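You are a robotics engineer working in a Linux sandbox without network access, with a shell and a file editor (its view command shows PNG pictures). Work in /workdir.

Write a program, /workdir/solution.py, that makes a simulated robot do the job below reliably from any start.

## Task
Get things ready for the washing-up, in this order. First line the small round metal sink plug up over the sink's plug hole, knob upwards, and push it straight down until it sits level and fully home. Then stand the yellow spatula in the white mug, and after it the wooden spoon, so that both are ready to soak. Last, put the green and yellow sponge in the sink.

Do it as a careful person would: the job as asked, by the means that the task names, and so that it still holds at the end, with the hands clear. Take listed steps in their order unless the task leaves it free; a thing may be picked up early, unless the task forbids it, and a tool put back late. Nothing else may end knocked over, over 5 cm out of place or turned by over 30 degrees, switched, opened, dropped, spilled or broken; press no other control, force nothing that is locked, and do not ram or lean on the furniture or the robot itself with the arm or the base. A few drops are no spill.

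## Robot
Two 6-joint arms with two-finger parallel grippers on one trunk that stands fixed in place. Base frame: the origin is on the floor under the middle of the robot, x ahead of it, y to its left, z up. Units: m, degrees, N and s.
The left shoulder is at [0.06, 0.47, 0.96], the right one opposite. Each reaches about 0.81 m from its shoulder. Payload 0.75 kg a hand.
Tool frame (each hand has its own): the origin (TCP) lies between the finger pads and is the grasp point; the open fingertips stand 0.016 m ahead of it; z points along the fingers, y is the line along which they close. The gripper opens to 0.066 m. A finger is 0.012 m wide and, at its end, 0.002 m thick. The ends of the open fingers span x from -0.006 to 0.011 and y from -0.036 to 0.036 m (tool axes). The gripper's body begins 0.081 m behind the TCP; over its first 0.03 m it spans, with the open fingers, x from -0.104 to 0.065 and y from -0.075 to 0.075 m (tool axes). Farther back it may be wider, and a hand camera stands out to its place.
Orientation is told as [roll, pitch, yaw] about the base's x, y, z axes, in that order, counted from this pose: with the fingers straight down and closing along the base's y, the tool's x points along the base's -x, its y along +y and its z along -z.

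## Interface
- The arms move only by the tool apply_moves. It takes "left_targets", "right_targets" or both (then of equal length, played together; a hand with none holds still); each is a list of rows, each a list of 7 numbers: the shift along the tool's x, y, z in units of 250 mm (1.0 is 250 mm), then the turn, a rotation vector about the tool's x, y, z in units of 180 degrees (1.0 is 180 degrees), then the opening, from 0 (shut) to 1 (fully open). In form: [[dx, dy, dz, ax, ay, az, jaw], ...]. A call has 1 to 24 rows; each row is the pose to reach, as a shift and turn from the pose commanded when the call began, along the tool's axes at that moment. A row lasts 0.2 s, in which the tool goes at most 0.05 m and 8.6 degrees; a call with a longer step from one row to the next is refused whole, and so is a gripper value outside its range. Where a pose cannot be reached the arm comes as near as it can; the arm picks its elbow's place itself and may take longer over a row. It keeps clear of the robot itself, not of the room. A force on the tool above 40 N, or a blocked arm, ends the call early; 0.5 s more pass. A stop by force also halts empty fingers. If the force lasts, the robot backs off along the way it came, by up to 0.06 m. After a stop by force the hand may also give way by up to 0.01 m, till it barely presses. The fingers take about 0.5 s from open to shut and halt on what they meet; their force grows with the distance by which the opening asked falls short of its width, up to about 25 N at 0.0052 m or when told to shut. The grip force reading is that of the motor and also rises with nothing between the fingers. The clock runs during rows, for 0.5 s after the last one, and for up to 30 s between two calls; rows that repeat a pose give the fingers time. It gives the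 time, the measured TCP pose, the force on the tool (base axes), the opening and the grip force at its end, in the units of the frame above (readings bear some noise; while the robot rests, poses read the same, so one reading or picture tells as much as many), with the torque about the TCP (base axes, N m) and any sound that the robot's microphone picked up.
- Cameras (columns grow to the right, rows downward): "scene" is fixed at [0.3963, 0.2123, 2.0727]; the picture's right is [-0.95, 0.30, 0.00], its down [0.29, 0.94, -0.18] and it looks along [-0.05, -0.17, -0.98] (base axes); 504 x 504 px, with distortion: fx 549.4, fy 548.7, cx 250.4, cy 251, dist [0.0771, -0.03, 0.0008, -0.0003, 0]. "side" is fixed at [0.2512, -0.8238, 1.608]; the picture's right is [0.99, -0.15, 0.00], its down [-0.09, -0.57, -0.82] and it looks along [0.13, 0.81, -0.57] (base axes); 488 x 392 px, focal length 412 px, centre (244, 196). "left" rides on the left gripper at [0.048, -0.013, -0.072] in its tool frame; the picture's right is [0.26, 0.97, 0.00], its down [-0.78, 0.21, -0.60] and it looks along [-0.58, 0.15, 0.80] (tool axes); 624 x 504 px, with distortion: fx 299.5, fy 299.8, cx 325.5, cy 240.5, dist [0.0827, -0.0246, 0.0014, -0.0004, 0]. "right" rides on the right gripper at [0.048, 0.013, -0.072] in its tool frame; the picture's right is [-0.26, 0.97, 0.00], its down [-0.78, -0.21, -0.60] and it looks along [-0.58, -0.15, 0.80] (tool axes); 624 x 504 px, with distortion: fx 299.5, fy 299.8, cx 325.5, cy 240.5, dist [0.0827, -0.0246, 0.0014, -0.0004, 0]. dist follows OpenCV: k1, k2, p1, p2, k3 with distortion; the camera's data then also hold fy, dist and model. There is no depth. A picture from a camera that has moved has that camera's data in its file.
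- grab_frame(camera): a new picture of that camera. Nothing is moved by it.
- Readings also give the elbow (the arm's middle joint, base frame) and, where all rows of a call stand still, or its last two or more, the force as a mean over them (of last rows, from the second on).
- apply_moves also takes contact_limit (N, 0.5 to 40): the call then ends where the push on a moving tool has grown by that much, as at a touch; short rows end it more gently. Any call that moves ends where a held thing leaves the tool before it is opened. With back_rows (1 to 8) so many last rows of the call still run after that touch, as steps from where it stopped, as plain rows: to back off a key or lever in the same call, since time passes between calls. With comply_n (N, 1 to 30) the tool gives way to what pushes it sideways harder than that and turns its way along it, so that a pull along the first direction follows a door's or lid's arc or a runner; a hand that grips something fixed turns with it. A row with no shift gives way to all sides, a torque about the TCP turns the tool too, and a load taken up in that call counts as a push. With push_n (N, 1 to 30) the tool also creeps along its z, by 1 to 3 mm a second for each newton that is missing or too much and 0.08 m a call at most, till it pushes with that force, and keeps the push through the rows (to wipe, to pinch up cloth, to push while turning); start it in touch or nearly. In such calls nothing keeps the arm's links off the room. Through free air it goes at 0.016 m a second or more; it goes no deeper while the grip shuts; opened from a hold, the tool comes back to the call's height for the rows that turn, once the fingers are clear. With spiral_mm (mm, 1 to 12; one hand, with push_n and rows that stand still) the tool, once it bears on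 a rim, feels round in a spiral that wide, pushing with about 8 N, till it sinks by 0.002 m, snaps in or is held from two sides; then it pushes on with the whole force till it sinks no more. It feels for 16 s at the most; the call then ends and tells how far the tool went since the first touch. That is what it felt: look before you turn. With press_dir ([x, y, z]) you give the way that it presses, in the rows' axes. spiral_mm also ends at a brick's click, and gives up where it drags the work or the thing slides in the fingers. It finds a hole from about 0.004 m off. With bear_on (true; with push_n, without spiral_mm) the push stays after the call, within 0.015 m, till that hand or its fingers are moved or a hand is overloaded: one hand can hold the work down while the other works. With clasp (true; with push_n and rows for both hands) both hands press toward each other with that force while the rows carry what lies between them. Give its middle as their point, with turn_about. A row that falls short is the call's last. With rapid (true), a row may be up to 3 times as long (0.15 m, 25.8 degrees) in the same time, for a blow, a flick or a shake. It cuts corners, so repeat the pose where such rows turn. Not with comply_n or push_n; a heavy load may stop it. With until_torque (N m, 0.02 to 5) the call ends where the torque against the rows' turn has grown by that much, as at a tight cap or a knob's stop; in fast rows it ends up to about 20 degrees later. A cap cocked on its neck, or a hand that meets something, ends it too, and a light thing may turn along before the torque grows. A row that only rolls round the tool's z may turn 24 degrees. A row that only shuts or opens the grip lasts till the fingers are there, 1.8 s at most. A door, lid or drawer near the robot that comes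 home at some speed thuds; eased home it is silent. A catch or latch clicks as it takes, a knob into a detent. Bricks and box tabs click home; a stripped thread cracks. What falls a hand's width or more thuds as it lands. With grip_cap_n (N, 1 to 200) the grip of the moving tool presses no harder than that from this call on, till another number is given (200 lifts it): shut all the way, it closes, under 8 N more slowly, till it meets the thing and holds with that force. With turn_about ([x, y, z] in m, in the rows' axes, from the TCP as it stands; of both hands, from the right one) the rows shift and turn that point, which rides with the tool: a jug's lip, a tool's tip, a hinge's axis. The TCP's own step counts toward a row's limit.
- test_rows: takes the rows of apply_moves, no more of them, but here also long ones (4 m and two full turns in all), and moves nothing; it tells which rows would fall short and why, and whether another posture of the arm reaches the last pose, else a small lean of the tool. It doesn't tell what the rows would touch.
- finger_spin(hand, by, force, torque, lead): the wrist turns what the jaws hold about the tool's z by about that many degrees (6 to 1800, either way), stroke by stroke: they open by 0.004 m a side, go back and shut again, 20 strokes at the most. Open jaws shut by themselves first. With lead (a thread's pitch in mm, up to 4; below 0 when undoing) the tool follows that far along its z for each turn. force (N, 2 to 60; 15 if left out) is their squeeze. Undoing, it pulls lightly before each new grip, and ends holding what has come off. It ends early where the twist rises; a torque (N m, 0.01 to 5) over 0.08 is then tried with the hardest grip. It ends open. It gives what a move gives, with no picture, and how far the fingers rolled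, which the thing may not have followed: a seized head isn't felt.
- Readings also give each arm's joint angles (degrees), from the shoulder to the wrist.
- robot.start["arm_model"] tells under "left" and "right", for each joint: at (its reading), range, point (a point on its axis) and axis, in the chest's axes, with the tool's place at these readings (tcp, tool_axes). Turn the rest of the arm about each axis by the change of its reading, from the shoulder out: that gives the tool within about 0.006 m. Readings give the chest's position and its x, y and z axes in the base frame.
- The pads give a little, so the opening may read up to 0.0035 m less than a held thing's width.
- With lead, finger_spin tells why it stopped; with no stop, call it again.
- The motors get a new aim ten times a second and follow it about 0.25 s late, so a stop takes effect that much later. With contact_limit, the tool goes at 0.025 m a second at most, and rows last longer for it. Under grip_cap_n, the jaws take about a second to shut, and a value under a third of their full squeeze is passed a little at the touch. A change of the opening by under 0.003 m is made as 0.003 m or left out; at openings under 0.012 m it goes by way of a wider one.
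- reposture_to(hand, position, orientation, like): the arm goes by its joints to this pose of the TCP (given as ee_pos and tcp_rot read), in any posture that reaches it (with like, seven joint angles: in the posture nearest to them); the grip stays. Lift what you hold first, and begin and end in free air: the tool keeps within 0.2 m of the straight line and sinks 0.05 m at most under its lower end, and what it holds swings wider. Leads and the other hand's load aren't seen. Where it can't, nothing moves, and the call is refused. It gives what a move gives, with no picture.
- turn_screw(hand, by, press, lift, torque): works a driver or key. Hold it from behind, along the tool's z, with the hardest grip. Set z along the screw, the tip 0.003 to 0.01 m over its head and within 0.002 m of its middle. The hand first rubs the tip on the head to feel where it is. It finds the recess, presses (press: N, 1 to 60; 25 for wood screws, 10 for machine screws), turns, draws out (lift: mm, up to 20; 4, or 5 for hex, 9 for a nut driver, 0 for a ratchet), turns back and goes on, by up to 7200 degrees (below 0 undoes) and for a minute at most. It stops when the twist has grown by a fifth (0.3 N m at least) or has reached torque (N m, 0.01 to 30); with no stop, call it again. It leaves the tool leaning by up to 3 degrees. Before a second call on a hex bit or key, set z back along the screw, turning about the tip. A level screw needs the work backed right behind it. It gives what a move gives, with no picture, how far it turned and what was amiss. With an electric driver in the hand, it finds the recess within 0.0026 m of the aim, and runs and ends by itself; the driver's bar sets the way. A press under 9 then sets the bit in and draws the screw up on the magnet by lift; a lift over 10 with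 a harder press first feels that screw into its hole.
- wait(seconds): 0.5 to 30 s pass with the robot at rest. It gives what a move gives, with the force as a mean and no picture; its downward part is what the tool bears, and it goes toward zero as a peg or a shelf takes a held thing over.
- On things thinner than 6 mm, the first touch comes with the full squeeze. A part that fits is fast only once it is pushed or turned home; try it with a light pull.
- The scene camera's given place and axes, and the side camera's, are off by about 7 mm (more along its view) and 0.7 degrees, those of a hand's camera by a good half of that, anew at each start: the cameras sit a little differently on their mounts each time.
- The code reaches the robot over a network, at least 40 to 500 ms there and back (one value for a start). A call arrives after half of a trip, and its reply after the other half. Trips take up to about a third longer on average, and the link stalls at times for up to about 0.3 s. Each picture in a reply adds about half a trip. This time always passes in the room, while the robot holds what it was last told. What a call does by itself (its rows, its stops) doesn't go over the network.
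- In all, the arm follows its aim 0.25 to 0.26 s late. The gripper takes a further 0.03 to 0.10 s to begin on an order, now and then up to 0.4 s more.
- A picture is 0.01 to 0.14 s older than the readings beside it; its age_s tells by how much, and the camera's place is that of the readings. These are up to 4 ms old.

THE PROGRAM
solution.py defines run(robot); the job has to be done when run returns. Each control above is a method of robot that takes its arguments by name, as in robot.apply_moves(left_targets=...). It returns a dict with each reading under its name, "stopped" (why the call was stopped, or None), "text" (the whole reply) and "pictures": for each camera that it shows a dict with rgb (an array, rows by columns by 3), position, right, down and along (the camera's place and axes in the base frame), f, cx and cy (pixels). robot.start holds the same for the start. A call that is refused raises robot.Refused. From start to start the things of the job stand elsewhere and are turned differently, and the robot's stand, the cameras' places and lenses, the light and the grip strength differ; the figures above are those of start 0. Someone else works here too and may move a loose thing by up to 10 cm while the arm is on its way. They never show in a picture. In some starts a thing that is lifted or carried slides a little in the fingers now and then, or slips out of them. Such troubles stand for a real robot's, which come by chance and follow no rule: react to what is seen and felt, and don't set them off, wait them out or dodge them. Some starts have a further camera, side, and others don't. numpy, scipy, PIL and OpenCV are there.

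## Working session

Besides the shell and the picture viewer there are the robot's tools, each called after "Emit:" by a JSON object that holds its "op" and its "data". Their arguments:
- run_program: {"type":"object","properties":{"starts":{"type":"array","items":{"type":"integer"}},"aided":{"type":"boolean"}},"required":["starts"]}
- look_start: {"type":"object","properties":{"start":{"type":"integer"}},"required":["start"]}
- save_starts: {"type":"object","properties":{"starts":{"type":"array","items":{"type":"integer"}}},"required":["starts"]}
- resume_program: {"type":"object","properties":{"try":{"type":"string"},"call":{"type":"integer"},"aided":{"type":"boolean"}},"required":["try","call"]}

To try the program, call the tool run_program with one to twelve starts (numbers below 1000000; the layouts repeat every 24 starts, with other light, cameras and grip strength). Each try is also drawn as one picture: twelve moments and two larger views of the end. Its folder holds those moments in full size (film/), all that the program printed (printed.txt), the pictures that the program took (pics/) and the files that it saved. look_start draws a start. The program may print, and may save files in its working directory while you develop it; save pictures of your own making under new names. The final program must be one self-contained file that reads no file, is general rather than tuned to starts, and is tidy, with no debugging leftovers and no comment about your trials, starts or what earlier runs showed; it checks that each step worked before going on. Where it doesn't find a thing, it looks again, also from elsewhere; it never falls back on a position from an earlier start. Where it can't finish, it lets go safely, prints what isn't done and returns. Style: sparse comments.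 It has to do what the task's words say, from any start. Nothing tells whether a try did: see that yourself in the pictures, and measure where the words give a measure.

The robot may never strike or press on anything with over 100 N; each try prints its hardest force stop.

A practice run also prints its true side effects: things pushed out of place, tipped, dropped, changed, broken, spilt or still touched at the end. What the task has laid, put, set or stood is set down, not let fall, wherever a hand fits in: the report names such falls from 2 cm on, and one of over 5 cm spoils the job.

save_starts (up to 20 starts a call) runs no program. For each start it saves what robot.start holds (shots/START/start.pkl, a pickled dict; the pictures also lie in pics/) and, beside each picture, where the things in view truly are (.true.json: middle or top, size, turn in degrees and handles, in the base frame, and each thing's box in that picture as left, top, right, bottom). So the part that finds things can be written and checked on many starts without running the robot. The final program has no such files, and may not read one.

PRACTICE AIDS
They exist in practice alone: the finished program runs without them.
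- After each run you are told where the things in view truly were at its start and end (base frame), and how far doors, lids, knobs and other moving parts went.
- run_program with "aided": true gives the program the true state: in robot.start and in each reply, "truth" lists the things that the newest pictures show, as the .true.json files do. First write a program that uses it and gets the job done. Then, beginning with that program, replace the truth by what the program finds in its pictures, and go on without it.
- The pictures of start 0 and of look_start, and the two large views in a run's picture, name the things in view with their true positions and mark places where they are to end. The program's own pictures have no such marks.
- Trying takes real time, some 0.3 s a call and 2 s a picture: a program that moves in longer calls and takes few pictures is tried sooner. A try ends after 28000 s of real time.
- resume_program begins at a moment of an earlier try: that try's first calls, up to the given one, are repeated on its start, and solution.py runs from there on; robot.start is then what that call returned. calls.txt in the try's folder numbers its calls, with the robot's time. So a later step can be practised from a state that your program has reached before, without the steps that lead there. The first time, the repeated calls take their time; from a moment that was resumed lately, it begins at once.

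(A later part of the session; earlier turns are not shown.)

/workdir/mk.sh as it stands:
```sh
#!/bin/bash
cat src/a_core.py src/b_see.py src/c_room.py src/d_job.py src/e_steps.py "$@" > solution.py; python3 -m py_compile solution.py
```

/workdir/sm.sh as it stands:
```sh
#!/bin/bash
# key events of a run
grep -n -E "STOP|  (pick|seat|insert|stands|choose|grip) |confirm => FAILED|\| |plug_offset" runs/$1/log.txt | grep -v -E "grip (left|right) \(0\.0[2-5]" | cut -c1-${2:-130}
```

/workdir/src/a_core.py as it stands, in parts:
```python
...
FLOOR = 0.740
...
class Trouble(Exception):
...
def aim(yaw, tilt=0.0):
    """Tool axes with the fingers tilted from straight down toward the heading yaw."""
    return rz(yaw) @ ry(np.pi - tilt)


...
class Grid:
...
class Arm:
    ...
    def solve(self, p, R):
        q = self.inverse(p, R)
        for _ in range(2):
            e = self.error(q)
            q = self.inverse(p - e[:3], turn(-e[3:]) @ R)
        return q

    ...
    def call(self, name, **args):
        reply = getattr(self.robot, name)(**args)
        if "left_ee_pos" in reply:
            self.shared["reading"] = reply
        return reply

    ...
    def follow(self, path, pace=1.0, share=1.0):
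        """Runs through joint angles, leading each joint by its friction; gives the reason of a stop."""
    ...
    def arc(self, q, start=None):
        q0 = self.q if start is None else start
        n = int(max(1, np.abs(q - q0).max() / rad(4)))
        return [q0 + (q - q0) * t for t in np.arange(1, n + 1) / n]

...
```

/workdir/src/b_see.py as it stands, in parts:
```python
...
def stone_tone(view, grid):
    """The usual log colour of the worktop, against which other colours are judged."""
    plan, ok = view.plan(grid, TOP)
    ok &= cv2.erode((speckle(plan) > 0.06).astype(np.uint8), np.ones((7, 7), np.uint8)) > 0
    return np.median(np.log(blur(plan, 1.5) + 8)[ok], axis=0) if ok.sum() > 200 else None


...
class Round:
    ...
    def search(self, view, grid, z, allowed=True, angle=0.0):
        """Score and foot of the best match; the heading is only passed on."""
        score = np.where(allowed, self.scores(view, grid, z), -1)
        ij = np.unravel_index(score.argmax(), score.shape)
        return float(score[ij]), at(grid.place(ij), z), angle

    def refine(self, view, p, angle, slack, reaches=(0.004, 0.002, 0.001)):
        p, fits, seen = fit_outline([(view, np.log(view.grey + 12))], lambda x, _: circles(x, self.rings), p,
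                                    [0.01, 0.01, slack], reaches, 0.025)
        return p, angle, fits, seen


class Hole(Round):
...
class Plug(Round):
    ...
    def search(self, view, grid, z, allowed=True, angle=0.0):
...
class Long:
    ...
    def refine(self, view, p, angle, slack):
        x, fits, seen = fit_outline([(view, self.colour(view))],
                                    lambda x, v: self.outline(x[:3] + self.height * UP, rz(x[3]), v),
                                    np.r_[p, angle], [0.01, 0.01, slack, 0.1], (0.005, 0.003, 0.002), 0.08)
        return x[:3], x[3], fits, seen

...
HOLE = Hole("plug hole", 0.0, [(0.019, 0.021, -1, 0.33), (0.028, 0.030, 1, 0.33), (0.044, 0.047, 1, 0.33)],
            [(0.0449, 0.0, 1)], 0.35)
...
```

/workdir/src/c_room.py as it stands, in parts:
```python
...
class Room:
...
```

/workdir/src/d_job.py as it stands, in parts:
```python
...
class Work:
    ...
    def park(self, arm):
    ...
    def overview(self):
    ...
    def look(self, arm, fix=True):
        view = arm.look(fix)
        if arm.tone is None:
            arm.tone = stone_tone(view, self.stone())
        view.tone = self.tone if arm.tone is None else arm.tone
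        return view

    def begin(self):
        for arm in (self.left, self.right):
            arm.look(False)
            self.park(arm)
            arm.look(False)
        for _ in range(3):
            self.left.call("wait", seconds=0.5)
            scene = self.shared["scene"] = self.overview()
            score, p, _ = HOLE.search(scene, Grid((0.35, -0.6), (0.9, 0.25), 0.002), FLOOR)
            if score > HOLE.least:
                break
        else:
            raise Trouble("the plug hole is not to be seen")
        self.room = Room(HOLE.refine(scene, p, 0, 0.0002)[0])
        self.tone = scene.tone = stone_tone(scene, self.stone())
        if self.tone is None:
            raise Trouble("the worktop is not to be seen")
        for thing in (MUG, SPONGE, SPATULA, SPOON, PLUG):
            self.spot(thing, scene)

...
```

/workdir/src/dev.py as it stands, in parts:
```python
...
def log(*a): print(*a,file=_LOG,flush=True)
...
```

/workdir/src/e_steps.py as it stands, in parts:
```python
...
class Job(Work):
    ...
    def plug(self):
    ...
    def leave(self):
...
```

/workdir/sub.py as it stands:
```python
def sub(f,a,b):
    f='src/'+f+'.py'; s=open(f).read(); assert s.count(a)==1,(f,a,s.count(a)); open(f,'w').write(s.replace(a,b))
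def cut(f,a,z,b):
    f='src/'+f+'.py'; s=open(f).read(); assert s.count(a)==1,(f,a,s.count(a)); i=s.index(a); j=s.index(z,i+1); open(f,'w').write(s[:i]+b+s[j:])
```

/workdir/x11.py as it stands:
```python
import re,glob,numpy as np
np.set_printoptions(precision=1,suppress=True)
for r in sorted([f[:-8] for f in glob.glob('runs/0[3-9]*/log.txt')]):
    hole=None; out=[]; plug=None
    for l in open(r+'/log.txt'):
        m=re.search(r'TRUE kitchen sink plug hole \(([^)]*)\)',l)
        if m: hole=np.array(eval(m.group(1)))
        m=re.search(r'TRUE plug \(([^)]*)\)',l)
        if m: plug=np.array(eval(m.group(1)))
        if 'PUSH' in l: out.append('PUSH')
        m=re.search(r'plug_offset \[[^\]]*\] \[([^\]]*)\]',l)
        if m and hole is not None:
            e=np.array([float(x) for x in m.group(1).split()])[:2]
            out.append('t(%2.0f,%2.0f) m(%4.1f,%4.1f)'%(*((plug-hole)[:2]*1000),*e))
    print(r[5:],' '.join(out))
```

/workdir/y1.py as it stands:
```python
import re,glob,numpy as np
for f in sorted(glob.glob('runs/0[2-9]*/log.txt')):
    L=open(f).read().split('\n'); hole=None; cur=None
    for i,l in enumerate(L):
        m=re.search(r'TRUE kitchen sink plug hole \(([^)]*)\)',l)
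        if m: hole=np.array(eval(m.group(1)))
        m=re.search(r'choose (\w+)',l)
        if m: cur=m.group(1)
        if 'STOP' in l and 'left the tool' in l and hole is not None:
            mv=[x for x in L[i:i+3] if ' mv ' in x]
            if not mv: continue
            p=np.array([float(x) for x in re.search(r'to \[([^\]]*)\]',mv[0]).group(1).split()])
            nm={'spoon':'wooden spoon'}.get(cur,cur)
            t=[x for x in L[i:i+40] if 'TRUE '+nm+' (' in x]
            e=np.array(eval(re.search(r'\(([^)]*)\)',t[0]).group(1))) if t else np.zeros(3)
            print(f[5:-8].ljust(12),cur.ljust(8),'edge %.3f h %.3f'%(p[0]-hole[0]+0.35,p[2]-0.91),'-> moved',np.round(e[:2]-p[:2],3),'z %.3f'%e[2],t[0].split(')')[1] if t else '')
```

Emit:
{"op": "run_program", "data": {"starts": [103,109,110,111,112,113,114,115,116,117,118,119], "aided": true}}

```text
start 103: the program ran to its end; ended at 391 s after 227 calls; force stops 0; side effects: none; picture: runs/043_start103/film.png
truly, at the start (base frame, m): plug middle [0.284, -0.058, 0.923], turned -133.0 degrees; kitchen sink plug hole top [0.573, -0.21, 0.74], turned -90.0 degrees; spatula middle [0.352, 0.223, 0.913], turned -81.0 degrees; mug middle [0.46, 0.241, 0.957], turned -81.0 degrees; wooden spoon middle [0.259, 0.208, 0.918], turned -89.0 degrees; sponge middle [0.271, -0.322, 0.926]; sink bowl inside top [0.543, -0.21, 0.74], turned -90.0 degrees; kettle lid middle [0.621, 0.265, 1.125], turned to -0.0 degrees (shut 0.0, open 82.0); kettle switch middle [0.523, 0.213, 0.948], turned to 0.0 degrees (shut 0.0, open 14.0); kettle middle [0.62, 0.237, 1.024], turned -90.0 degrees; tap spout middle [0.7, -0.21, 1.182], turned to 0.0 degrees (shut 0.0, open 60.0)
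truly, at the end (base frame, m): plug middle [0.577, -0.21, 0.753], turned 105.0 degrees; kitchen sink plug hole top [0.573, -0.21, 0.74], turned -90.0 degrees; spatula middle [0.442, 0.257, 1.011], turned -172.0 degrees; mug middle [0.46, 0.241, 0.957], turned -81.0 degrees; wooden spoon middle [0.402, 0.262, 1.047], turned -1.0 degrees; sponge middle [0.457, -0.173, 0.756]; sink bowl inside top [0.543, -0.21, 0.74], turned -90.0 degrees; milk pan middle [0.364, -0.832, 1.007], turned 160.0 degrees
truly, parts that move: kettle lid turns from 0 (shut) to 82 (open) degrees: -0 at the start, -0 to -0 on the way, -0 at the end; kettle switch turns from 0 (shut) to 14 (open) degrees: 0 at the start, 0 to 0 on the way, 0 at the end; tap spout turns from 0 (shut) to 60 (open) degrees: 0 at the start, 0 to 0 on the way, 0 at the end; top kitchen unit drawer slides from 0 (shut) to 475 (open) mm: 0 at the start, 0 to 0 on the way, 0 at the end; tap lever turns from 0 (shut) to 40 (open) degrees: 0 at the start, 0 to 0 on the way, 0 at the end; second kitchen unit drawer slides from 0 (shut) to 475 (open) mm: 0 at the start, 0 to 0 on the way, 0 at the end; kitchen unit sink cupboard door turns from 0 (shut) to 94 (open) degrees: 0 at the start, 0 to 0 on the way, 0 at the end; third kitchen unit drawer slides from 0 (shut) to 475 (open) mm: 0 at the start, 0 to 0 on the way, 0 at the end
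All done.

start 109: the program ran to its end; ended at 328 s after 202 calls; force stops 0; side effects: none; picture: runs/043_start109/film.png
truly, at the start (base frame, m): plug middle [0.365, -0.081, 0.923], turned 166.0 degrees; kitchen sink plug hole top [0.673, -0.21, 0.74], turned -90.0 degrees; spatula middle [0.427, 0.357, 0.913], turned -173.0 degrees; mug middle [0.55, 0.208, 0.957], turned 90.0 degrees; wooden spoon middle [0.44, 0.146, 0.918], turned 79.0 degrees; sponge middle [0.386, -0.278, 0.927]; sink bowl inside top [0.643, -0.21, 0.74], turned -90.0 degrees
truly, at the end (base frame, m): plug middle [0.673, -0.209, 0.753], turned 133.0 degrees; kitchen sink plug hole top [0.673, -0.21, 0.74], turned -90.0 degrees; spatula middle [0.585, 0.187, 1.012], turned -4.0 degrees; mug middle [0.55, 0.208, 0.957], turned 90.0 degrees; wooden spoon middle [0.505, 0.196, 1.062], turned -9.0 degrees; sponge middle [0.551, -0.17, 0.756]; sink bowl inside top [0.643, -0.21, 0.74], turned -90.0 degrees; milk pan middle [0.464, -0.832, 1.007], turned 160.0 degrees
truly, parts that move: kettle switch turns from 0 (shut) to 14 (open) degrees: 0 at the start, 0 to 0 on the way, 0 at the end; top kitchen unit drawer slides from 0 (shut) to 475 (open) mm: 0 at the start, 0 to 0 on the way, 0 at the end; tap spout turns from 0 (shut) to 60 (open) degrees: 0 at the start, 0 to 0 on the way, 0 at the end; second kitchen unit drawer slides from 0 (shut) to 475 (open) mm: 0 at the start, 0 to 0 on the way, 0 at the end; kitchen unit sink cupboard door turns from 0 (shut) to 94 (open) degrees: 0 at the start, 0 to 0 on the way, 0 at the end; kettle lid turns from 0 (shut) to 82 (open) degrees: -0 at the start, -0 to -0 on the way, -0 at the end; tap lever turns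 from 0 (shut) to 40 (open) degrees: 0 at the start, 0 to 0 on the way, 0 at the end
All done.

start 110: the program ran to its end; ended at 323 s after 210 calls; force stops 0; side effects: none; picture: runs/043_start110/film.png
truly, at the start (base frame, m): plug middle [0.327, -0.166, 0.923], turned -47.0 degrees; kitchen sink plug hole top [0.623, -0.261, 0.74], turned -90.0 degrees; spatula middle [0.453, 0.285, 0.913], turned 46.0 degrees; mug middle [0.468, 0.041, 0.957], turned -7.0 degrees; wooden spoon middle [0.33, 0.1, 0.918], turned -90.0 degrees; sponge middle [0.31, -0.296, 0.926]; sink bowl inside top [0.593, -0.261, 0.74], turned -90.0 degrees
truly, at the end (base frame, m): plug middle [0.621, -0.261, 0.753], turned -75.0 degrees; kitchen sink plug hole top [0.623, -0.261, 0.74], turned -90.0 degrees; spatula middle [0.483, 0.032, 1.01], turned -19.0 degrees; mug middle [0.468, 0.041, 0.957], turned -7.0 degrees; wooden spoon middle [0.414, 0.055, 1.065], turned -15.0 degrees; sponge middle [0.52, -0.191, 0.756]; sink bowl inside top [0.593, -0.261, 0.74], turned -90.0 degrees; milk pan middle [0.414, -0.882, 1.007], turned 160.0 degrees
truly, parts that move: kettle switch turns from 0 (shut) to 14 (open) degrees: 0 at the start, 0 to 0 on the way, 0 at the end; top kitchen unit drawer slides from 0 (shut) to 475 (open) mm: 0 at the start, 0 to 0 on the way, 0 at the end; kettle lid turns from 0 (shut) to 82 (open) degrees: -0 at the start, -0 to -0 on the way, -0 at the end; tap spout turns from 0 (shut) to 60 (open) degrees: 0 at the start, 0 to 0 on the way, 0 at the end; tap lever turns from 0 (shut) to 40 (open) degrees: 0 at the start, 0 to 0 on the way, 0 at the end; second kitchen unit drawer slides from 0 (shut) to 475 (open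) mm: 0 at the start, 0 to 0 on the way, 0 at the end; kitchen unit sink cupboard door turns from 0 (shut) to 94 (open) degrees: 0 at the start, 0 to 0 on the way, 0 at the end
All done.

start 111: the program ran to its end; ended at 307 s after 195 calls; force stops 0; side effects: none; picture: runs/043_start111/film.png
truly, at the start (base frame, m): plug middle [0.261, -0.098, 0.923], turned -93.0 degrees; kitchen sink plug hole top [0.573, -0.21, 0.74], turned -90.0 degrees; spatula middle [0.433, 0.278, 0.913], turned -55.0 degrees; mug middle [0.414, 0.08, 0.957], turned 169.0 degrees; wooden spoon middle [0.28, 0.15, 0.918], turned -90.0 degrees; sponge middle [0.267, -0.205, 0.926]; sink bowl inside top [0.543, -0.21, 0.74], turned -90.0 degrees; kettle lid middle [0.621, 0.265, 1.125], turned to -0.0 degrees (shut 0.0, open 82.0); kettle switch middle [0.523, 0.213, 0.948], turned to 0.0 degrees (shut 0.0, open 14.0); tap spout middle [0.7, -0.21, 1.182], turned to 0.0 degrees (shut 0.0, open 60.0); kettle middle [0.62, 0.237, 1.024], turned -90.0 degrees
truly, at the end (base frame, m): plug middle [0.572, -0.21, 0.753], turned -125.0 degrees; kitchen sink plug hole top [0.573, -0.21, 0.74], turned -90.0 degrees; spatula middle [0.465, 0.063, 1.012], turned -24.0 degrees; mug middle [0.414, 0.08, 0.957], turned 169.0 degrees; wooden spoon middle [0.391, 0.097, 1.062], turned -26.0 degrees; sponge middle [0.451, -0.169, 0.756]; sink bowl inside top [0.543, -0.21, 0.74], turned -90.0 degrees; milk pan middle [0.364, -0.832, 1.007], turned 160.0 degrees
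truly, parts that move: kettle lid turns from 0 (shut) to 82 (open) degrees: -0 at the start, -0 to -0 on the way, -0 at the end; kettle switch turns from 0 (shut) to 14 (open) degrees: 0 at the start, 0 to 0 on the way, 0 at the end; tap spout turns from 0 (shut) to 60 (open) degrees: 0 at the start, 0 to 0 on the way, 0 at the end; top kitchen unit drawer slides from 0 (shut) to 475 (open) mm: 0 at the start, 0 to 0 on the way, 0 at the end; tap lever turns from 0 (shut) to 40 (open) degrees: 0 at the start, 0 to 0 on the way, 0 at the end; second kitchen unit drawer slides from 0 (shut) to 475 (open) mm: 0 at the start, 0 to 0 on the way, 0 at the end; kitchen unit sink cupboard door turns from 0 (shut) to 94 (open) degrees: 0 at the start, 0 to 0 on the way, 0 at the end; third kitchen unit drawer slides from 0 (shut) to 475 (open) mm: 0 at the start, 0 to 0 on the way, 0 at the end
All done.

start 112: the program ran to its end; ended at 319 s after 219 calls; force stops 0; side effects: none; picture: runs/043_start112/film.png
truly, at the start (base frame, m): plug middle [0.321, -0.029, 0.923], turned 117.0 degrees; kitchen sink plug hole top [0.623, -0.11, 0.74], turned -90.0 degrees; spatula middle [0.421, 0.286, 0.913], turned 87.0 degrees; mug middle [0.52, 0.254, 0.957], turned 82.0 degrees; wooden spoon middle [0.301, 0.234, 0.918], turned -89.0 degrees; sponge middle [0.326, -0.227, 0.926]; sink bowl inside top [0.593, -0.11, 0.74], turned -90.0 degrees; milk pan middle [0.414, -0.732, 1.007], turned 160.0 degrees; kettle switch middle [0.573, 0.313, 0.948], turned to 0.0 degrees (shut 0.0, open 14.0); kettle lid middle [0.671, 0.365, 1.125], turned to -0.0 degrees (shut 0.0, open 82.0); kettle middle [0.67, 0.337, 1.024], turned -90.0 degrees
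truly, at the end (base frame, m): plug middle [0.62, -0.111, 0.753], turned 102.0 degrees; kitchen sink plug hole top [0.623, -0.11, 0.74], turned -90.0 degrees; spatula middle [0.552, 0.231, 1.012], turned -5.0 degrees; mug middle [0.52, 0.252, 0.957], turned 80.0 degrees; wooden spoon middle [0.474, 0.231, 1.063], turned 3.0 degrees; sponge middle [0.506, -0.067, 0.756]; sink bowl inside top [0.593, -0.11, 0.74], turned -90.0 degrees; milk pan middle [0.414, -0.732, 1.007], turned 160.0 degrees; kettle switch middle [0.573, 0.313, 0.948], turned to 0.0 degrees (shut 0.0, open 14.0)
truly, parts that move: kettle switch turns from 0 (shut) to 14 (open) degrees: 0 at the start, 0 to 0 on the way, 0 at the end; kettle lid turns from 0 (shut) to 82 (open) degrees: -0 at the start, -0 to -0 on the way, -0 at the end; top kitchen unit drawer slides from 0 (shut) to 475 (open) mm: 0 at the start, 0 to 0 on the way, 0 at the end; tap spout turns from 0 (shut) to 60 (open) degrees: 0 at the start, 0 to 0 on the way, 0 at the end; tap lever turns from 0 (shut) to 40 (open) degrees: 0 at the start, 0 to 0 on the way, 0 at the end; second kitchen unit drawer slides from 0 (shut) to 475 (open) mm: 0 at the start, 0 to 0 on the way, 0 at the end; kitchen unit sink cupboard door turns from 0 (shut) to 94 (open) degrees: 0 at the start, 0 to 0 on the way, 0 at the end; third kitchen unit drawer slides from 0 (shut) to 475 (open) mm: 0 at the start, 0 to 0 on the way, 0 at the end
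All done.

start 113: the program ran to its end; ended at 277 s after 174 calls; force stops 0; side effects: none; picture: runs/043_start113/film.png
truly, at the start (base frame, m): plug middle [0.266, -0.176, 0.923], turned 42.0 degrees; kitchen sink plug hole top [0.573, -0.26, 0.74], turned -90.0 degrees; spatula middle [0.372, 0.242, 0.913], turned 89.0 degrees; mug middle [0.407, 0.042, 0.957], turned 3.0 degrees; wooden spoon middle [0.28, 0.1, 0.918], turned -90.0 degrees; sponge middle [0.265, -0.34, 0.926]; sink bowl inside top [0.543, -0.26, 0.74], turned -90.0 degrees; kettle lid middle [0.621, 0.215, 1.125], turned to -0.0 degrees (shut 0.0, open 82.0); tap spout middle [0.7, -0.26, 1.182], turned to 0.0 degrees (shut 0.0, open 60.0); kettle switch middle [0.523, 0.163, 0.948], turned to 0.0 degrees (shut 0.0, open 14.0)
truly, at the end (base frame, m): plug middle [0.572, -0.261, 0.753], turned 11.0 degrees; kitchen sink plug hole top [0.573, -0.26, 0.74], turned -90.0 degrees; spatula middle [0.418, 0.021, 1.01], turned -36.0 degrees; mug middle [0.407, 0.042, 0.957], turned 3.0 degrees; wooden spoon middle [0.354, 0.06, 1.064], turned -28.0 degrees; sponge middle [0.451, -0.215, 0.756]; sink bowl inside top [0.543, -0.26, 0.74], turned -90.0 degrees; milk pan middle [0.364, -0.882, 1.007], turned 160.0 degrees
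truly, parts that move: kettle lid turns from 0 (shut) to 82 (open) degrees: -0 at the start, -0 to -0 on the way, -0 at the end; tap spout turns from 0 (shut) to 60 (open) degrees: 0 at the start, 0 to 0 on the way, 0 at the end; kettle switch turns from 0 (shut) to 14 (open) degrees: 0 at the start, 0 to 0 on the way, 0 at the end; top kitchen unit drawer slides from 0 (shut) to 475 (open) mm: 0 at the start, 0 to 0 on the way, 0 at the end; tap lever turns from 0 (shut) to 40 (open) degrees: 0 at the start, 0 to 0 on the way, 0 at the end; second kitchen unit drawer slides from 0 (shut) to 475 (open) mm: 0 at the start, 0 to 0 on the way, 0 at the end; kitchen unit sink cupboard door turns from 0 (shut) to 94 (open) degrees: 0 at the start, 0 to 0 on the way, 0 at the end
All done.

start 114: the program ran to its end; ended at 266 s after 166 calls; force stops 0; side effects: none; picture: runs/043_start114/film.png
truly, at the start (base frame, m): plug middle [0.312, -0.144, 0.923], turned -120.0 degrees; kitchen sink plug hole top [0.623, -0.21, 0.74], turned -90.0 degrees; spatula middle [0.4, 0.268, 0.913], turned -90.0 degrees; mug middle [0.501, 0.289, 0.957], turned -70.0 degrees; wooden spoon middle [0.33, 0.15, 0.918], turned -90.0 degrees; sponge middle [0.314, -0.279, 0.926]; sink bowl inside top [0.593, -0.21, 0.74], turned -90.0 degrees; kettle lid middle [0.671, 0.265, 1.125], turned to -0.0 degrees (shut 0.0, open 82.0); kettle switch middle [0.573, 0.213, 0.948], turned to 0.0 degrees (shut 0.0, open 14.0); milk pan middle [0.414, -0.832, 1.007], turned 160.0 degrees
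truly, at the end (base frame, m): plug middle [0.624, -0.21, 0.753], turned -149.0 degrees; kitchen sink plug hole top [0.623, -0.21, 0.74], turned -90.0 degrees; spatula middle [0.529, 0.306, 1.011], turned -1.0 degrees; mug middle [0.501, 0.289, 0.957], turned -70.0 degrees; wooden spoon middle [0.454, 0.306, 1.064], turned 0.0 degrees; sponge middle [0.522, -0.143, 0.756]; sink bowl inside top [0.593, -0.21, 0.74], turned -90.0 degrees; milk pan middle [0.414, -0.832, 1.007], turned 160.0 degrees
truly, parts that move: kettle lid turns from 0 (shut) to 82 (open) degrees: -0 at the start, -0 to -0 on the way, -0 at the end; kettle switch turns from 0 (shut) to 14 (open) degrees: 0 at the start, 0 to 0 on the way, 0 at the end; top kitchen unit drawer slides from 0 (shut) to 475 (open) mm: 0 at the start, 0 to 0 on the way, 0 at the end; tap spout turns from 0 (shut) to 60 (open) degrees: 0 at the start, 0 to 0 on the way, 0 at the end; tap lever turns from 0 (shut) to 40 (open) degrees: 0 at the start, 0 to 0 on the way, 0 at the end; second kitchen unit drawer slides from 0 (shut) to 475 (open) mm: 0 at the start, 0 to 0 on the way, 0 at the end; kitchen unit sink cupboard door turns from 0 (shut) to 94 (open) degrees: 0 at the start, 0 to 0 on the way, 0 at the end; third kitchen unit drawer slides from 0 (shut) to 475 (open) mm: 0 at the start, 0 to 0 on the way, 0 at the end
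All done.

start 115: the program ran to its end; ended at 327 s after 191 calls; force stops 0; side effects: none; picture: runs/043_start115/film.png
truly, at the start (base frame, m): plug middle [0.391, -0.117, 0.925], turned -180.0 degrees; kitchen sink plug hole top [0.673, -0.161, 0.74], turned -90.0 degrees; spatula middle [0.45, 0.317, 0.913], turned -90.0 degrees; mug middle [0.546, 0.303, 0.957], turned -173.0 degrees; wooden spoon middle [0.383, 0.145, 0.918], turned -93.0 degrees; sponge middle [0.379, -0.307, 0.93]; sink bowl inside top [0.643, -0.161, 0.74], turned -90.0 degrees
truly, at the end (base frame, m): plug middle [0.675, -0.159, 0.753], turned 163.0 degrees; kitchen sink plug hole top [0.673, -0.161, 0.74], turned -90.0 degrees; spatula middle [0.599, 0.306, 1.015], turned 1.0 degrees; mug middle [0.546, 0.303, 0.957], turned -173.0 degrees; wooden spoon middle [0.513, 0.299, 1.058], turned 6.0 degrees; sponge middle [0.576, -0.095, 0.756]; sink bowl inside top [0.643, -0.161, 0.74], turned -90.0 degrees; milk pan middle [0.464, -0.782, 1.007], turned 160.0 degrees
truly, parts that move: kettle switch turns from 0 (shut) to 14 (open) degrees: 0 at the start, 0 to 0 on the way, 0 at the end; top kitchen unit drawer slides from 0 (shut) to 475 (open) mm: 0 at the start, 0 to 0 on the way, 0 at the end; tap spout turns from 0 (shut) to 60 (open) degrees: 0 at the start, 0 to 0 on the way, 0 at the end; tap lever turns from 0 (shut) to 40 (open) degrees: 0 at the start, 0 to 0 on the way, 0 at the end; second kitchen unit drawer slides from 0 (shut) to 475 (open) mm: 0 at the start, 0 to 0 on the way, 0 at the end; kitchen unit sink cupboard door turns from 0 (shut) to 94 (open) degrees: 0 at the start, 0 to 0 on the way, 0 at the end; kettle lid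 turns from 0 (shut) to 82 (open) degrees: -0 at the start, -0 to -0 on the way, -0 at the end; third kitchen unit drawer slides from 0 (shut) to 475 (open) mm: 0 at the start, 0 to 0 on the way, 0 at the end
All done.

start 116: the program ran to its end; ended at 349 s after 203 calls; force stops 0; side effects: none; picture: runs/043_start116/film.png
truly, at the start (base frame, m): plug middle [0.27, -0.064, 0.923], turned 3.0 degrees; kitchen sink plug hole top [0.573, -0.161, 0.74], turned -90.0 degrees; spatula middle [0.389, 0.42, 0.913], turned -175.0 degrees; mug middle [0.469, 0.097, 0.957], turned -64.0 degrees; wooden spoon middle [0.333, 0.177, 0.919], turned 84.0 degrees; sponge middle [0.273, -0.241, 0.926]; sink bowl inside top [0.543, -0.161, 0.74], turned -90.0 degrees; kettle switch middle [0.524, 0.262, 0.948], turned to 0.0 degrees (shut 0.0, open 14.0); kettle lid middle [0.621, 0.314, 1.125], turned to -0.0 degrees (shut 0.0, open 82.0); tap spout middle [0.7, -0.161, 1.182], turned to 0.0 degrees (shut 0.0, open 60.0); kettle middle [0.62, 0.286, 1.024], turned -90.0 degrees
truly, at the end (base frame, m): plug middle [0.573, -0.16, 0.753], turned -30.0 degrees; kitchen sink plug hole top [0.573, -0.161, 0.74], turned -90.0 degrees; spatula middle [0.493, 0.1, 1.01], turned -21.0 degrees; mug middle [0.468, 0.096, 0.957], turned -65.0 degrees; wooden spoon middle [0.424, 0.12, 1.065], turned -12.0 degrees; sponge middle [0.471, -0.092, 0.756]; sink bowl inside top [0.543, -0.161, 0.74], turned -90.0 degrees; milk pan middle [0.364, -0.782, 1.007], turned 160.0 degrees; kettle switch middle [0.524, 0.262, 0.948], turned to 0.0 degrees (shut 0.0, open 14.0); kettle lid middle [0.621, 0.314, 1.125], turned to -0.0 degrees (shut 0.0, open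 82.0)
truly, parts that move: kettle switch turns from 0 (shut) to 14 (open) degrees: 0 at the start, 0 to 0 on the way, 0 at the end; kettle lid turns from 0 (shut) to 82 (open) degrees: -0 at the start, -0 to -0 on the way, -0 at the end; tap spout turns from 0 (shut) to 60 (open) degrees: 0 at the start, 0 to 0 on the way, 0 at the end; top kitchen unit drawer slides from 0 (shut) to 475 (open) mm: 0 at the start, 0 to 0 on the way, 0 at the end; tap lever turns from 0 (shut) to 40 (open) degrees: 0 at the start, 0 to 0 on the way, 0 at the end; second kitchen unit drawer slides from 0 (shut) to 475 (open) mm: 0 at the start, 0 to 0 on the way, 0 at the end; kitchen unit sink cupboard door turns from 0 (shut) to 94 (open) degrees: 0 at the start, 0 to 0 on the way, 0 at the end; wall cupboard light button slides from 0 (shut) to 2 (open) mm: -0 at the start, -0 to -0 on the way, -0 at the end
All done.

start 117: the program ran to its end; ended at 335 s after 200 calls; force stops 0; side effects: none; picture: runs/043_start117/film.png
truly, at the start (base frame, m): plug middle [0.287, -0.16, 0.925], turned 168.0 degrees; kitchen sink plug hole top [0.573, -0.26, 0.74], turned -90.0 degrees; spatula middle [0.35, 0.218, 0.913], turned -90.0 degrees; mug middle [0.459, 0.116, 0.957], turned 74.0 degrees; wooden spoon middle [0.272, 0.137, 0.918], turned -88.0 degrees; sponge middle [0.273, -0.359, 0.926]; sink bowl inside top [0.543, -0.26, 0.74], turned -90.0 degrees; kettle lid middle [0.621, 0.215, 1.125], turned to -0.0 degrees (shut 0.0, open 82.0); tap spout middle [0.7, -0.26, 1.182], turned to 0.0 degrees (shut 0.0, open 60.0)
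truly, at the end (base frame, m): plug middle [0.573, -0.262, 0.753], turned 131.0 degrees; kitchen sink plug hole top [0.573, -0.26, 0.74], turned -90.0 degrees; spatula middle [0.488, 0.094, 1.013], turned -9.0 degrees; mug middle [0.459, 0.116, 0.957], turned 74.0 degrees; wooden spoon middle [0.407, 0.104, 1.061], turned -9.0 degrees; sponge middle [0.471, -0.196, 0.756]; sink bowl inside top [0.543, -0.26, 0.74], turned -90.0 degrees; milk pan middle [0.364, -0.882, 1.007], turned 160.0 degrees
truly, parts that move: kettle lid turns from 0 (shut) to 82 (open) degrees: -0 at the start, -0 to -0 on the way, -0 at the end; tap spout turns from 0 (shut) to 60 (open) degrees: 0 at the start, 0 to 0 on the way, 0 at the end; kettle switch turns from 0 (shut) to 14 (open) degrees: 0 at the start, 0 to 0 on the way, 0 at the end; top kitchen unit drawer slides from 0 (shut) to 475 (open) mm: 0 at the start, 0 to 0 on the way, 0 at the end; tap lever turns from 0 (shut) to 40 (open) degrees: 0 at the start, 0 to 0 on the way, 0 at the end; second kitchen unit drawer slides from 0 (shut) to 475 (open) mm: 0 at the start, 0 to 0 on the way, 0 at the end; kitchen unit sink cupboard door turns from 0 (shut) to 94 (open) degrees: 0 at the start, 0 to 0 on the way, 0 at the end
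All done.

start 118: the program ran to its end; ended at 343 s after 205 calls; force stops 0; side effects: none; picture: runs/043_start118/film.png
truly, at the start (base frame, m): plug middle [0.262, -0.099, 0.923], turned 17.0 degrees; kitchen sink plug hole top [0.573, -0.211, 0.74], turned -90.0 degrees; spatula middle [0.423, 0.251, 0.913], turned 42.0 degrees; mug middle [0.417, 0.07, 0.957], turned 107.0 degrees; wooden spoon middle [0.258, 0.153, 0.918], turned -91.0 degrees; sponge middle [0.268, -0.259, 0.927]; sink bowl inside top [0.543, -0.211, 0.74], turned -90.0 degrees; kettle lid middle [0.621, 0.264, 1.125], turned to -0.0 degrees (shut 0.0, open 82.0); kettle switch middle [0.523, 0.212, 0.948], turned to 0.0 degrees (shut 0.0, open 14.0); kettle middle [0.62, 0.236, 1.024], turned -90.0 degrees
truly, at the end (base frame, m): plug middle [0.571, -0.21, 0.753], turned -16.0 degrees; kitchen sink plug hole top [0.573, -0.211, 0.74], turned -90.0 degrees; spatula middle [0.456, 0.046, 1.01], turned -10.0 degrees; mug middle [0.417, 0.07, 0.957], turned 107.0 degrees; wooden spoon middle [0.384, 0.061, 1.064], turned -12.0 degrees; sponge middle [0.467, -0.142, 0.756]; sink bowl inside top [0.543, -0.211, 0.74], turned -90.0 degrees; milk pan middle [0.364, -0.832, 1.007], turned 160.0 degrees
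truly, parts that move: kettle lid turns from 0 (shut) to 82 (open) degrees: -0 at the start, -0 to -0 on the way, -0 at the end; kettle switch turns from 0 (shut) to 14 (open) degrees: 0 at the start, 0 to 0 on the way, 0 at the end; top kitchen unit drawer slides from 0 (shut) to 475 (open) mm: 0 at the start, 0 to 0 on the way, 0 at the end; tap spout turns from 0 (shut) to 60 (open) degrees: 0 at the start, 0 to 0 on the way, 0 at the end; tap lever turns from 0 (shut) to 40 (open) degrees: 0 at the start, 0 to 0 on the way, 0 at the end; second kitchen unit drawer slides from 0 (shut) to 475 (open) mm: 0 at the start, 0 to 0 on the way, 0 at the end; kitchen unit sink cupboard door turns from 0 (shut) to 94 (open) degrees: 0 at the start, 0 to 0 on the way, 0 at the end; third kitchen unit drawer slides from 0 (shut) to 475 (open) mm: 0 at the start, 0 to 0 on the way, 0 at the end
All done.

start 119: the program ran to its end; ended at 314 s after 191 calls; force stops 0; side effects: none; picture: runs/043_start119/film.png
truly, at the start (base frame, m): plug middle [0.323, -0.215, 0.923], turned 25.0 degrees; kitchen sink plug hole top [0.623, -0.211, 0.74], turned -90.0 degrees; spatula middle [0.37, 0.269, 0.913], turned -99.0 degrees; mug middle [0.48, 0.318, 0.957], turned 66.0 degrees; wooden spoon middle [0.406, 0.078, 0.918], turned 176.0 degrees; sponge middle [0.33, -0.396, 0.926]; sink bowl inside top [0.593, -0.211, 0.74], turned -90.0 degrees; kettle lid middle [0.671, 0.264, 1.125], turned to -0.0 degrees (shut 0.0, open 82.0); kettle switch middle [0.573, 0.212, 0.948], turned to 0.0 degrees (shut 0.0, open 14.0); tap spout middle [0.75, -0.211, 1.182], turned to 0.0 degrees (shut 0.0, open 60.0)
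truly, at the end (base frame, m): plug middle [0.624, -0.211, 0.753], turned 5.0 degrees; kitchen sink plug hole top [0.623, -0.211, 0.74], turned -90.0 degrees; spatula middle [0.508, 0.304, 1.013], turned 2.0 degrees; mug middle [0.48, 0.319, 0.957], turned 66.0 degrees; wooden spoon middle [0.426, 0.297, 1.061], turned 6.0 degrees; sponge middle [0.505, -0.148, 0.756]; sink bowl inside top [0.593, -0.211, 0.74], turned -90.0 degrees; milk pan middle [0.414, -0.832, 1.007], turned 160.0 degrees
truly, parts that move: kettle lid turns from 0 (shut) to 82 (open) degrees: -0 at the start, -0 to -0 on the way, -0 at the end; kettle switch turns from 0 (shut) to 14 (open) degrees: 0 at the start, 0 to 0 on the way, 0 at the end; tap spout turns from 0 (shut) to 60 (open) degrees: 0 at the start, 0 to 0 on the way, 0 at the end; top kitchen unit drawer slides from 0 (shut) to 475 (open) mm: 0 at the start, 0 to 0 on the way, 0 at the end; tap lever turns from 0 (shut) to 40 (open) degrees: 0 at the start, 0 to 0 on the way, 0 at the end; second kitchen unit drawer slides from 0 (shut) to 475 (open) mm: 0 at the start, 0 to 0 on the way, 0 at the end; kitchen unit sink cupboard door turns from 0 (shut) to 94 (open) degrees: 0 at the start, 0 to 0 on the way, 0 at the end; wall cupboard light button slides from 0 (shut) to 2 (open) mm: -0 at the start, -0 to -0 on the way, -0 at the end
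All done.
```

```bash
cd /workdir && python3 x11.py | grep ^043; ./sm.sh 043_start103 | head -40; grep -n -E "TRUE (plug|kitchen)|refine plug hole|match|pressF" runs/043_start103/log.txt | head -50; python3 y1.py 2>/dev/null | tail -8
```

```text
043_start103 t( 1,-1) m( 1.3,-0.9) PUSH t( 4, 0) m( 1.4,-0.4)
043_start109 t(-1, 0) m(-1.3, 0.9) PUSH t( 0, 1) m(-2.8, 1.4)
043_start110 t(-3, 1) m(-2.9, 2.5) t( 1, 1) m( 2.5, 1.2) t(-3, 0) m(-2.6, 0.1) PUSH t(-3, 0) m(-3.9,-0.6) t(-2, 0) m(-3.3, 0.1) PUSH t(-2, 0) m(-1.3,-1.8)
043_start111 t(-1,-1) m(-0.7, 0.5) PUSH t(-1, 0) m(-1.0,-0.8)
043_start112 t(-1, 3) m(-1.9, 5.0) t( 1, 0) m( 1.2, 1.1) t( 2,-3) m( 4.6,-2.6) t(-2,-1) m(-1.3, 0.4) PUSH t(-3,-1) m(-1.3, 0.6)
043_start113 t(-2,-1) m(-1.2,-0.5) PUSH t(-1,-1) m(-1.6, 1.7)
043_start114 t( 0,-1) m(-1.3,-1.0) PUSH t( 1, 0) m(-0.7,-0.2)
043_start115 t(-1, 3) m(-0.3, 2.6) t(-1, 2) m(-3.1, 2.1) t( 2, 1) m(-1.7, 1.7) PUSH t( 2, 2) m(-0.4, 1.9)
043_start116 t(-1, 0) m(-2.5,-0.6) PUSH t( 0, 1) m(-0.8,-0.5)
043_start117 t( 1,-4) m( 1.4,-4.1) t(-1,-3) m(-0.9,-2.9) PUSH t( 0,-3) m(-2.9,-2.7) t(-2,-3) m(-0.9,-2.0) PUSH t( 0,-2) m(-2.8,-1.7)
043_start118 t(-2, 1) m(-1.8, 0.5) PUSH t(-2, 1) m(-1.6, 1.5)
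043_start119 t(-1,-1) m(-3.8,-1.5) t( 1, 0) m(-1.7,-2.0) PUSH t( 1, 0) m(-0.5,-0.4)
54:   choose plug cost 0.0 p [0.0004 0.0007 0.0314] tilt 12 yaw 59 open 0.056
69:   grip right (0,) -> 0.0192 force 31.5
70:      | stopped in row 5 (right hand): the held thing left the tool; the commanded pose is now the measured one
71:  STOP right 67.2 stopped in row 5 (right hand): the held thing left the tool; the commanded pose is now the measured one
73:   pick => FAILED
84:   choose plug cost 0.0 p [0.0004 0.0007 0.0314] tilt 12 yaw 59 open 0.056
99:   grip right (0,) -> 0.019 force 31.1
101:   pick => True
103:      | heard: thud
104:      | stopped in row 5 (right hand): the held thing left the tool; the commanded pose is now the measured one
105:  STOP right 93.9 stopped in row 5 (right hand): the held thing left the tool; the commanded pose is now the measured one
107:   seat => FAILED
121:   choose plug cost 7.5 p [ 0.001  -0.0014  0.0312] tilt 27 yaw -235 open 0.056
136:   grip right (0,) -> 0.0192 force 31.0
138:   pick => True
152:   plug_offset [ 0.5835 -0.2197  0.7434] [ 1.3 -0.9  0. ]
159:   seat => True
164:   plug_offset [ 0.5837 -0.2201  0.7434] [ 1.4 -0.4  0. ]
184:   choose spatula cost 0.2 p [-0.0414  0.      0.018 ] tilt 24 yaw 0 open 0.036
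197:   confirm => FAILED
200:   pick => FAILED
214:   choose spatula cost 10.5 p [-0.0713  0.0023  0.0153] tilt 24 yaw -194 open 0.036
229:   grip left (0,) -> 0.0108 force 31.1
231:   pick => True
278:   insert => True
284:   stands => True
295:   choose spoon cost 0.2 p [-0.0239  0.      0.02  ] tilt 24 yaw 0 open 0.036
302:   confirm => FAILED
305:   pick => FAILED
320:   choose spoon cost 1.4 p [-0.0194  0.      0.019 ] tilt 8 yaw 0 open 0.036
335:   grip left (0,) -> 0.0103 force 31.0
337:   pick => True
374:   insert => True
381:   stands => True
392:   choose sponge cost -3.6 p [-0.0316  0.0166  0.0242] tilt 20 yaw -45 open 0.066
423:   grip right (0,) -> 0.0055 force 31.2
425:   pick => True
441:   choose sponge cost 2.8 p [-0.0316  0.0166  0.0242] tilt 20 yaw -45 open 0.066
3:      TRUE plug (0.284, -0.058, 0.923) -133.0 0
4:      TRUE kitchen sink plug hole (0.573, -0.21, 0.74) -90.0 None
11:   refine plug hole [ 0.5903 -0.2234  0.74  ] 0 fits 1.00 seen 1.00
74:      TRUE plug (0.285, -0.058, 0.925) -122.0 3
108:      TRUE plug (0.458, -0.167, 0.753) -154.0 0
141:      TRUE plug (0.516, -0.152, 0.807) 105.0 0
144:   refine plug hole [ 0.5838 -0.2197  0.7439] 0 fits 0.68 seen 1.00
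148:      TRUE plug (0.574, -0.211, 0.754) 105.0 0
150:   refine plug hole [ 0.5835 -0.2197  0.7434] 0 fits 0.76 seen 0.76
151:   match 0.42 [ 0.5848 -0.2206  0.7434] span 0.007
153:      pressF [1.9, 0.0, 22.0]
154:      pressF [13.0, 5.5, -6.2]
160:      TRUE plug (0.577, -0.21, 0.753) 105.0 0
162:   refine plug hole [ 0.5837 -0.2201  0.7434] 0 fits 1.00 seen 1.00
163:   match 0.48 [ 0.5851 -0.2205  0.7434] span 0.05
042_start92  spoon    edge 0.038 h 0.063 -> moved [0.005 0.009] z 0.918  80.0 13
043_start103 plug     edge 0.078 h 0.071 -> moved [-0.016  0.013] z 0.925  -122.0 3
043_start103 plug     edge 0.240 h 0.070 -> moved [-0.005 -0.045] z 0.753  -154.0 0
043_start109 spatula  edge 0.161 h 0.191 -> moved [-0.022  0.061] z 0.913  125.0 180
043_start112 spatula  edge 0.172 h 0.060 -> moved [-0.022 -0.068] z 0.913  87.0 0
043_start116 spoon    edge 0.108 h 0.064 -> moved [-0.008  0.025] z 0.918  78.0 13
043_start118 spatula  edge 0.229 h 0.060 -> moved [-0.027 -0.017] z 0.913  42.0 0
043_start118 spatula  edge 0.230 h 0.059 -> moved [-0.025 -0.018] z 0.913  42.0 0
```

```bash
cd /workdir && cat > e2.py <<'EOF'
from sub import *
cut('d_job','''    def begin(self):''','''        self.tone = scene.tone = stone_tone(scene''','''    def find_hole(self):
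        """Looks for the plug hole from above, then with the right hand's camera from before the sink."""
        arm = self.right
        for y in (None, None, -0.25, -0.1, -0.35):
            if y is None:
                arm.call("wait", seconds=0.5)
                view = self.shared["scene"] = self.overview()
            else:
                arm.follow(arm.arc(arm.solve(np.array([0.34, y, 1.17]), aim(0))))
                view = arm.look()
            score, p, _ = HOLE.search(view, Grid((0.35, -0.6), (0.9, 0.25), 0.002), FLOOR)
            if score > HOLE.least and (y is None or arm.fixes):
                return HOLE.refine(view, p, 0, 0.0002)[0]
        raise Trouble("the plug hole is not to be seen")

    def begin(self):
        for arm in (self.left, self.right):
            arm.look(False)
            self.park(arm)
            arm.look(False)
        self.room, scene = Room(self.find_hole()), self.shared["scene"]
''')
EOF
python3 e2.py && sed -n '/def find_hole/,/def calibrate/p' src/d_job.py
cat > src/exp16.py <<'EOF'

_hs=Hole.search
def _hs2(self,view,*a,**k):
    r=_hs(self,view,*a,**k)
    if view.p[2]>1.9:
        log('SCENE HOLE',r[0],HOLE.refine(view,r[1],0,0.0002)[0]); return (0.0,)+r[1:]
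    return r
Hole.search=_hs2
def run(robot):
    job=Job(robot); job.begin(); log('ROOM',job.room.hole); print('ROOM',job.room.hole, len(job.right.fixes))
    job.plug(); job.leave()
EOF
./mk.sh src/dev.py src/exp16.py
```

```text
    def find_hole(self):
        """Looks for the plug hole from above, then with the right hand's camera from before the sink."""
        arm = self.right
        for y in (None, None, -0.25, -0.1, -0.35):
            if y is None:
                arm.call("wait", seconds=0.5)
                view = self.shared["scene"] = self.overview()
            else:
                arm.follow(arm.arc(arm.solve(np.array([0.34, y, 1.17]), aim(0))))
                view = arm.look()
            score, p, _ = HOLE.search(view, Grid((0.35, -0.6), (0.9, 0.25), 0.002), FLOOR)
            if score > HOLE.least and (y is None or arm.fixes):
                return HOLE.refine(view, p, 0, 0.0002)[0]
        raise Trouble("the plug hole is not to be seen")

    def begin(self):
        for arm in (self.left, self.right):
            arm.look(False)
            self.park(arm)
            arm.look(False)
        self.room, scene = Room(self.find_hole()), self.shared["scene"]
        self.tone = scene.tone = stone_tone(scene, self.stone())
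        if self.tone is None:
            raise Trouble("the worktop is not to be seen")
        for thing in (MUG, SPONGE, SPATULA, SPOON, PLUG):
            self.spot(thing, scene)

    def calibrate(self, arm, count):
```

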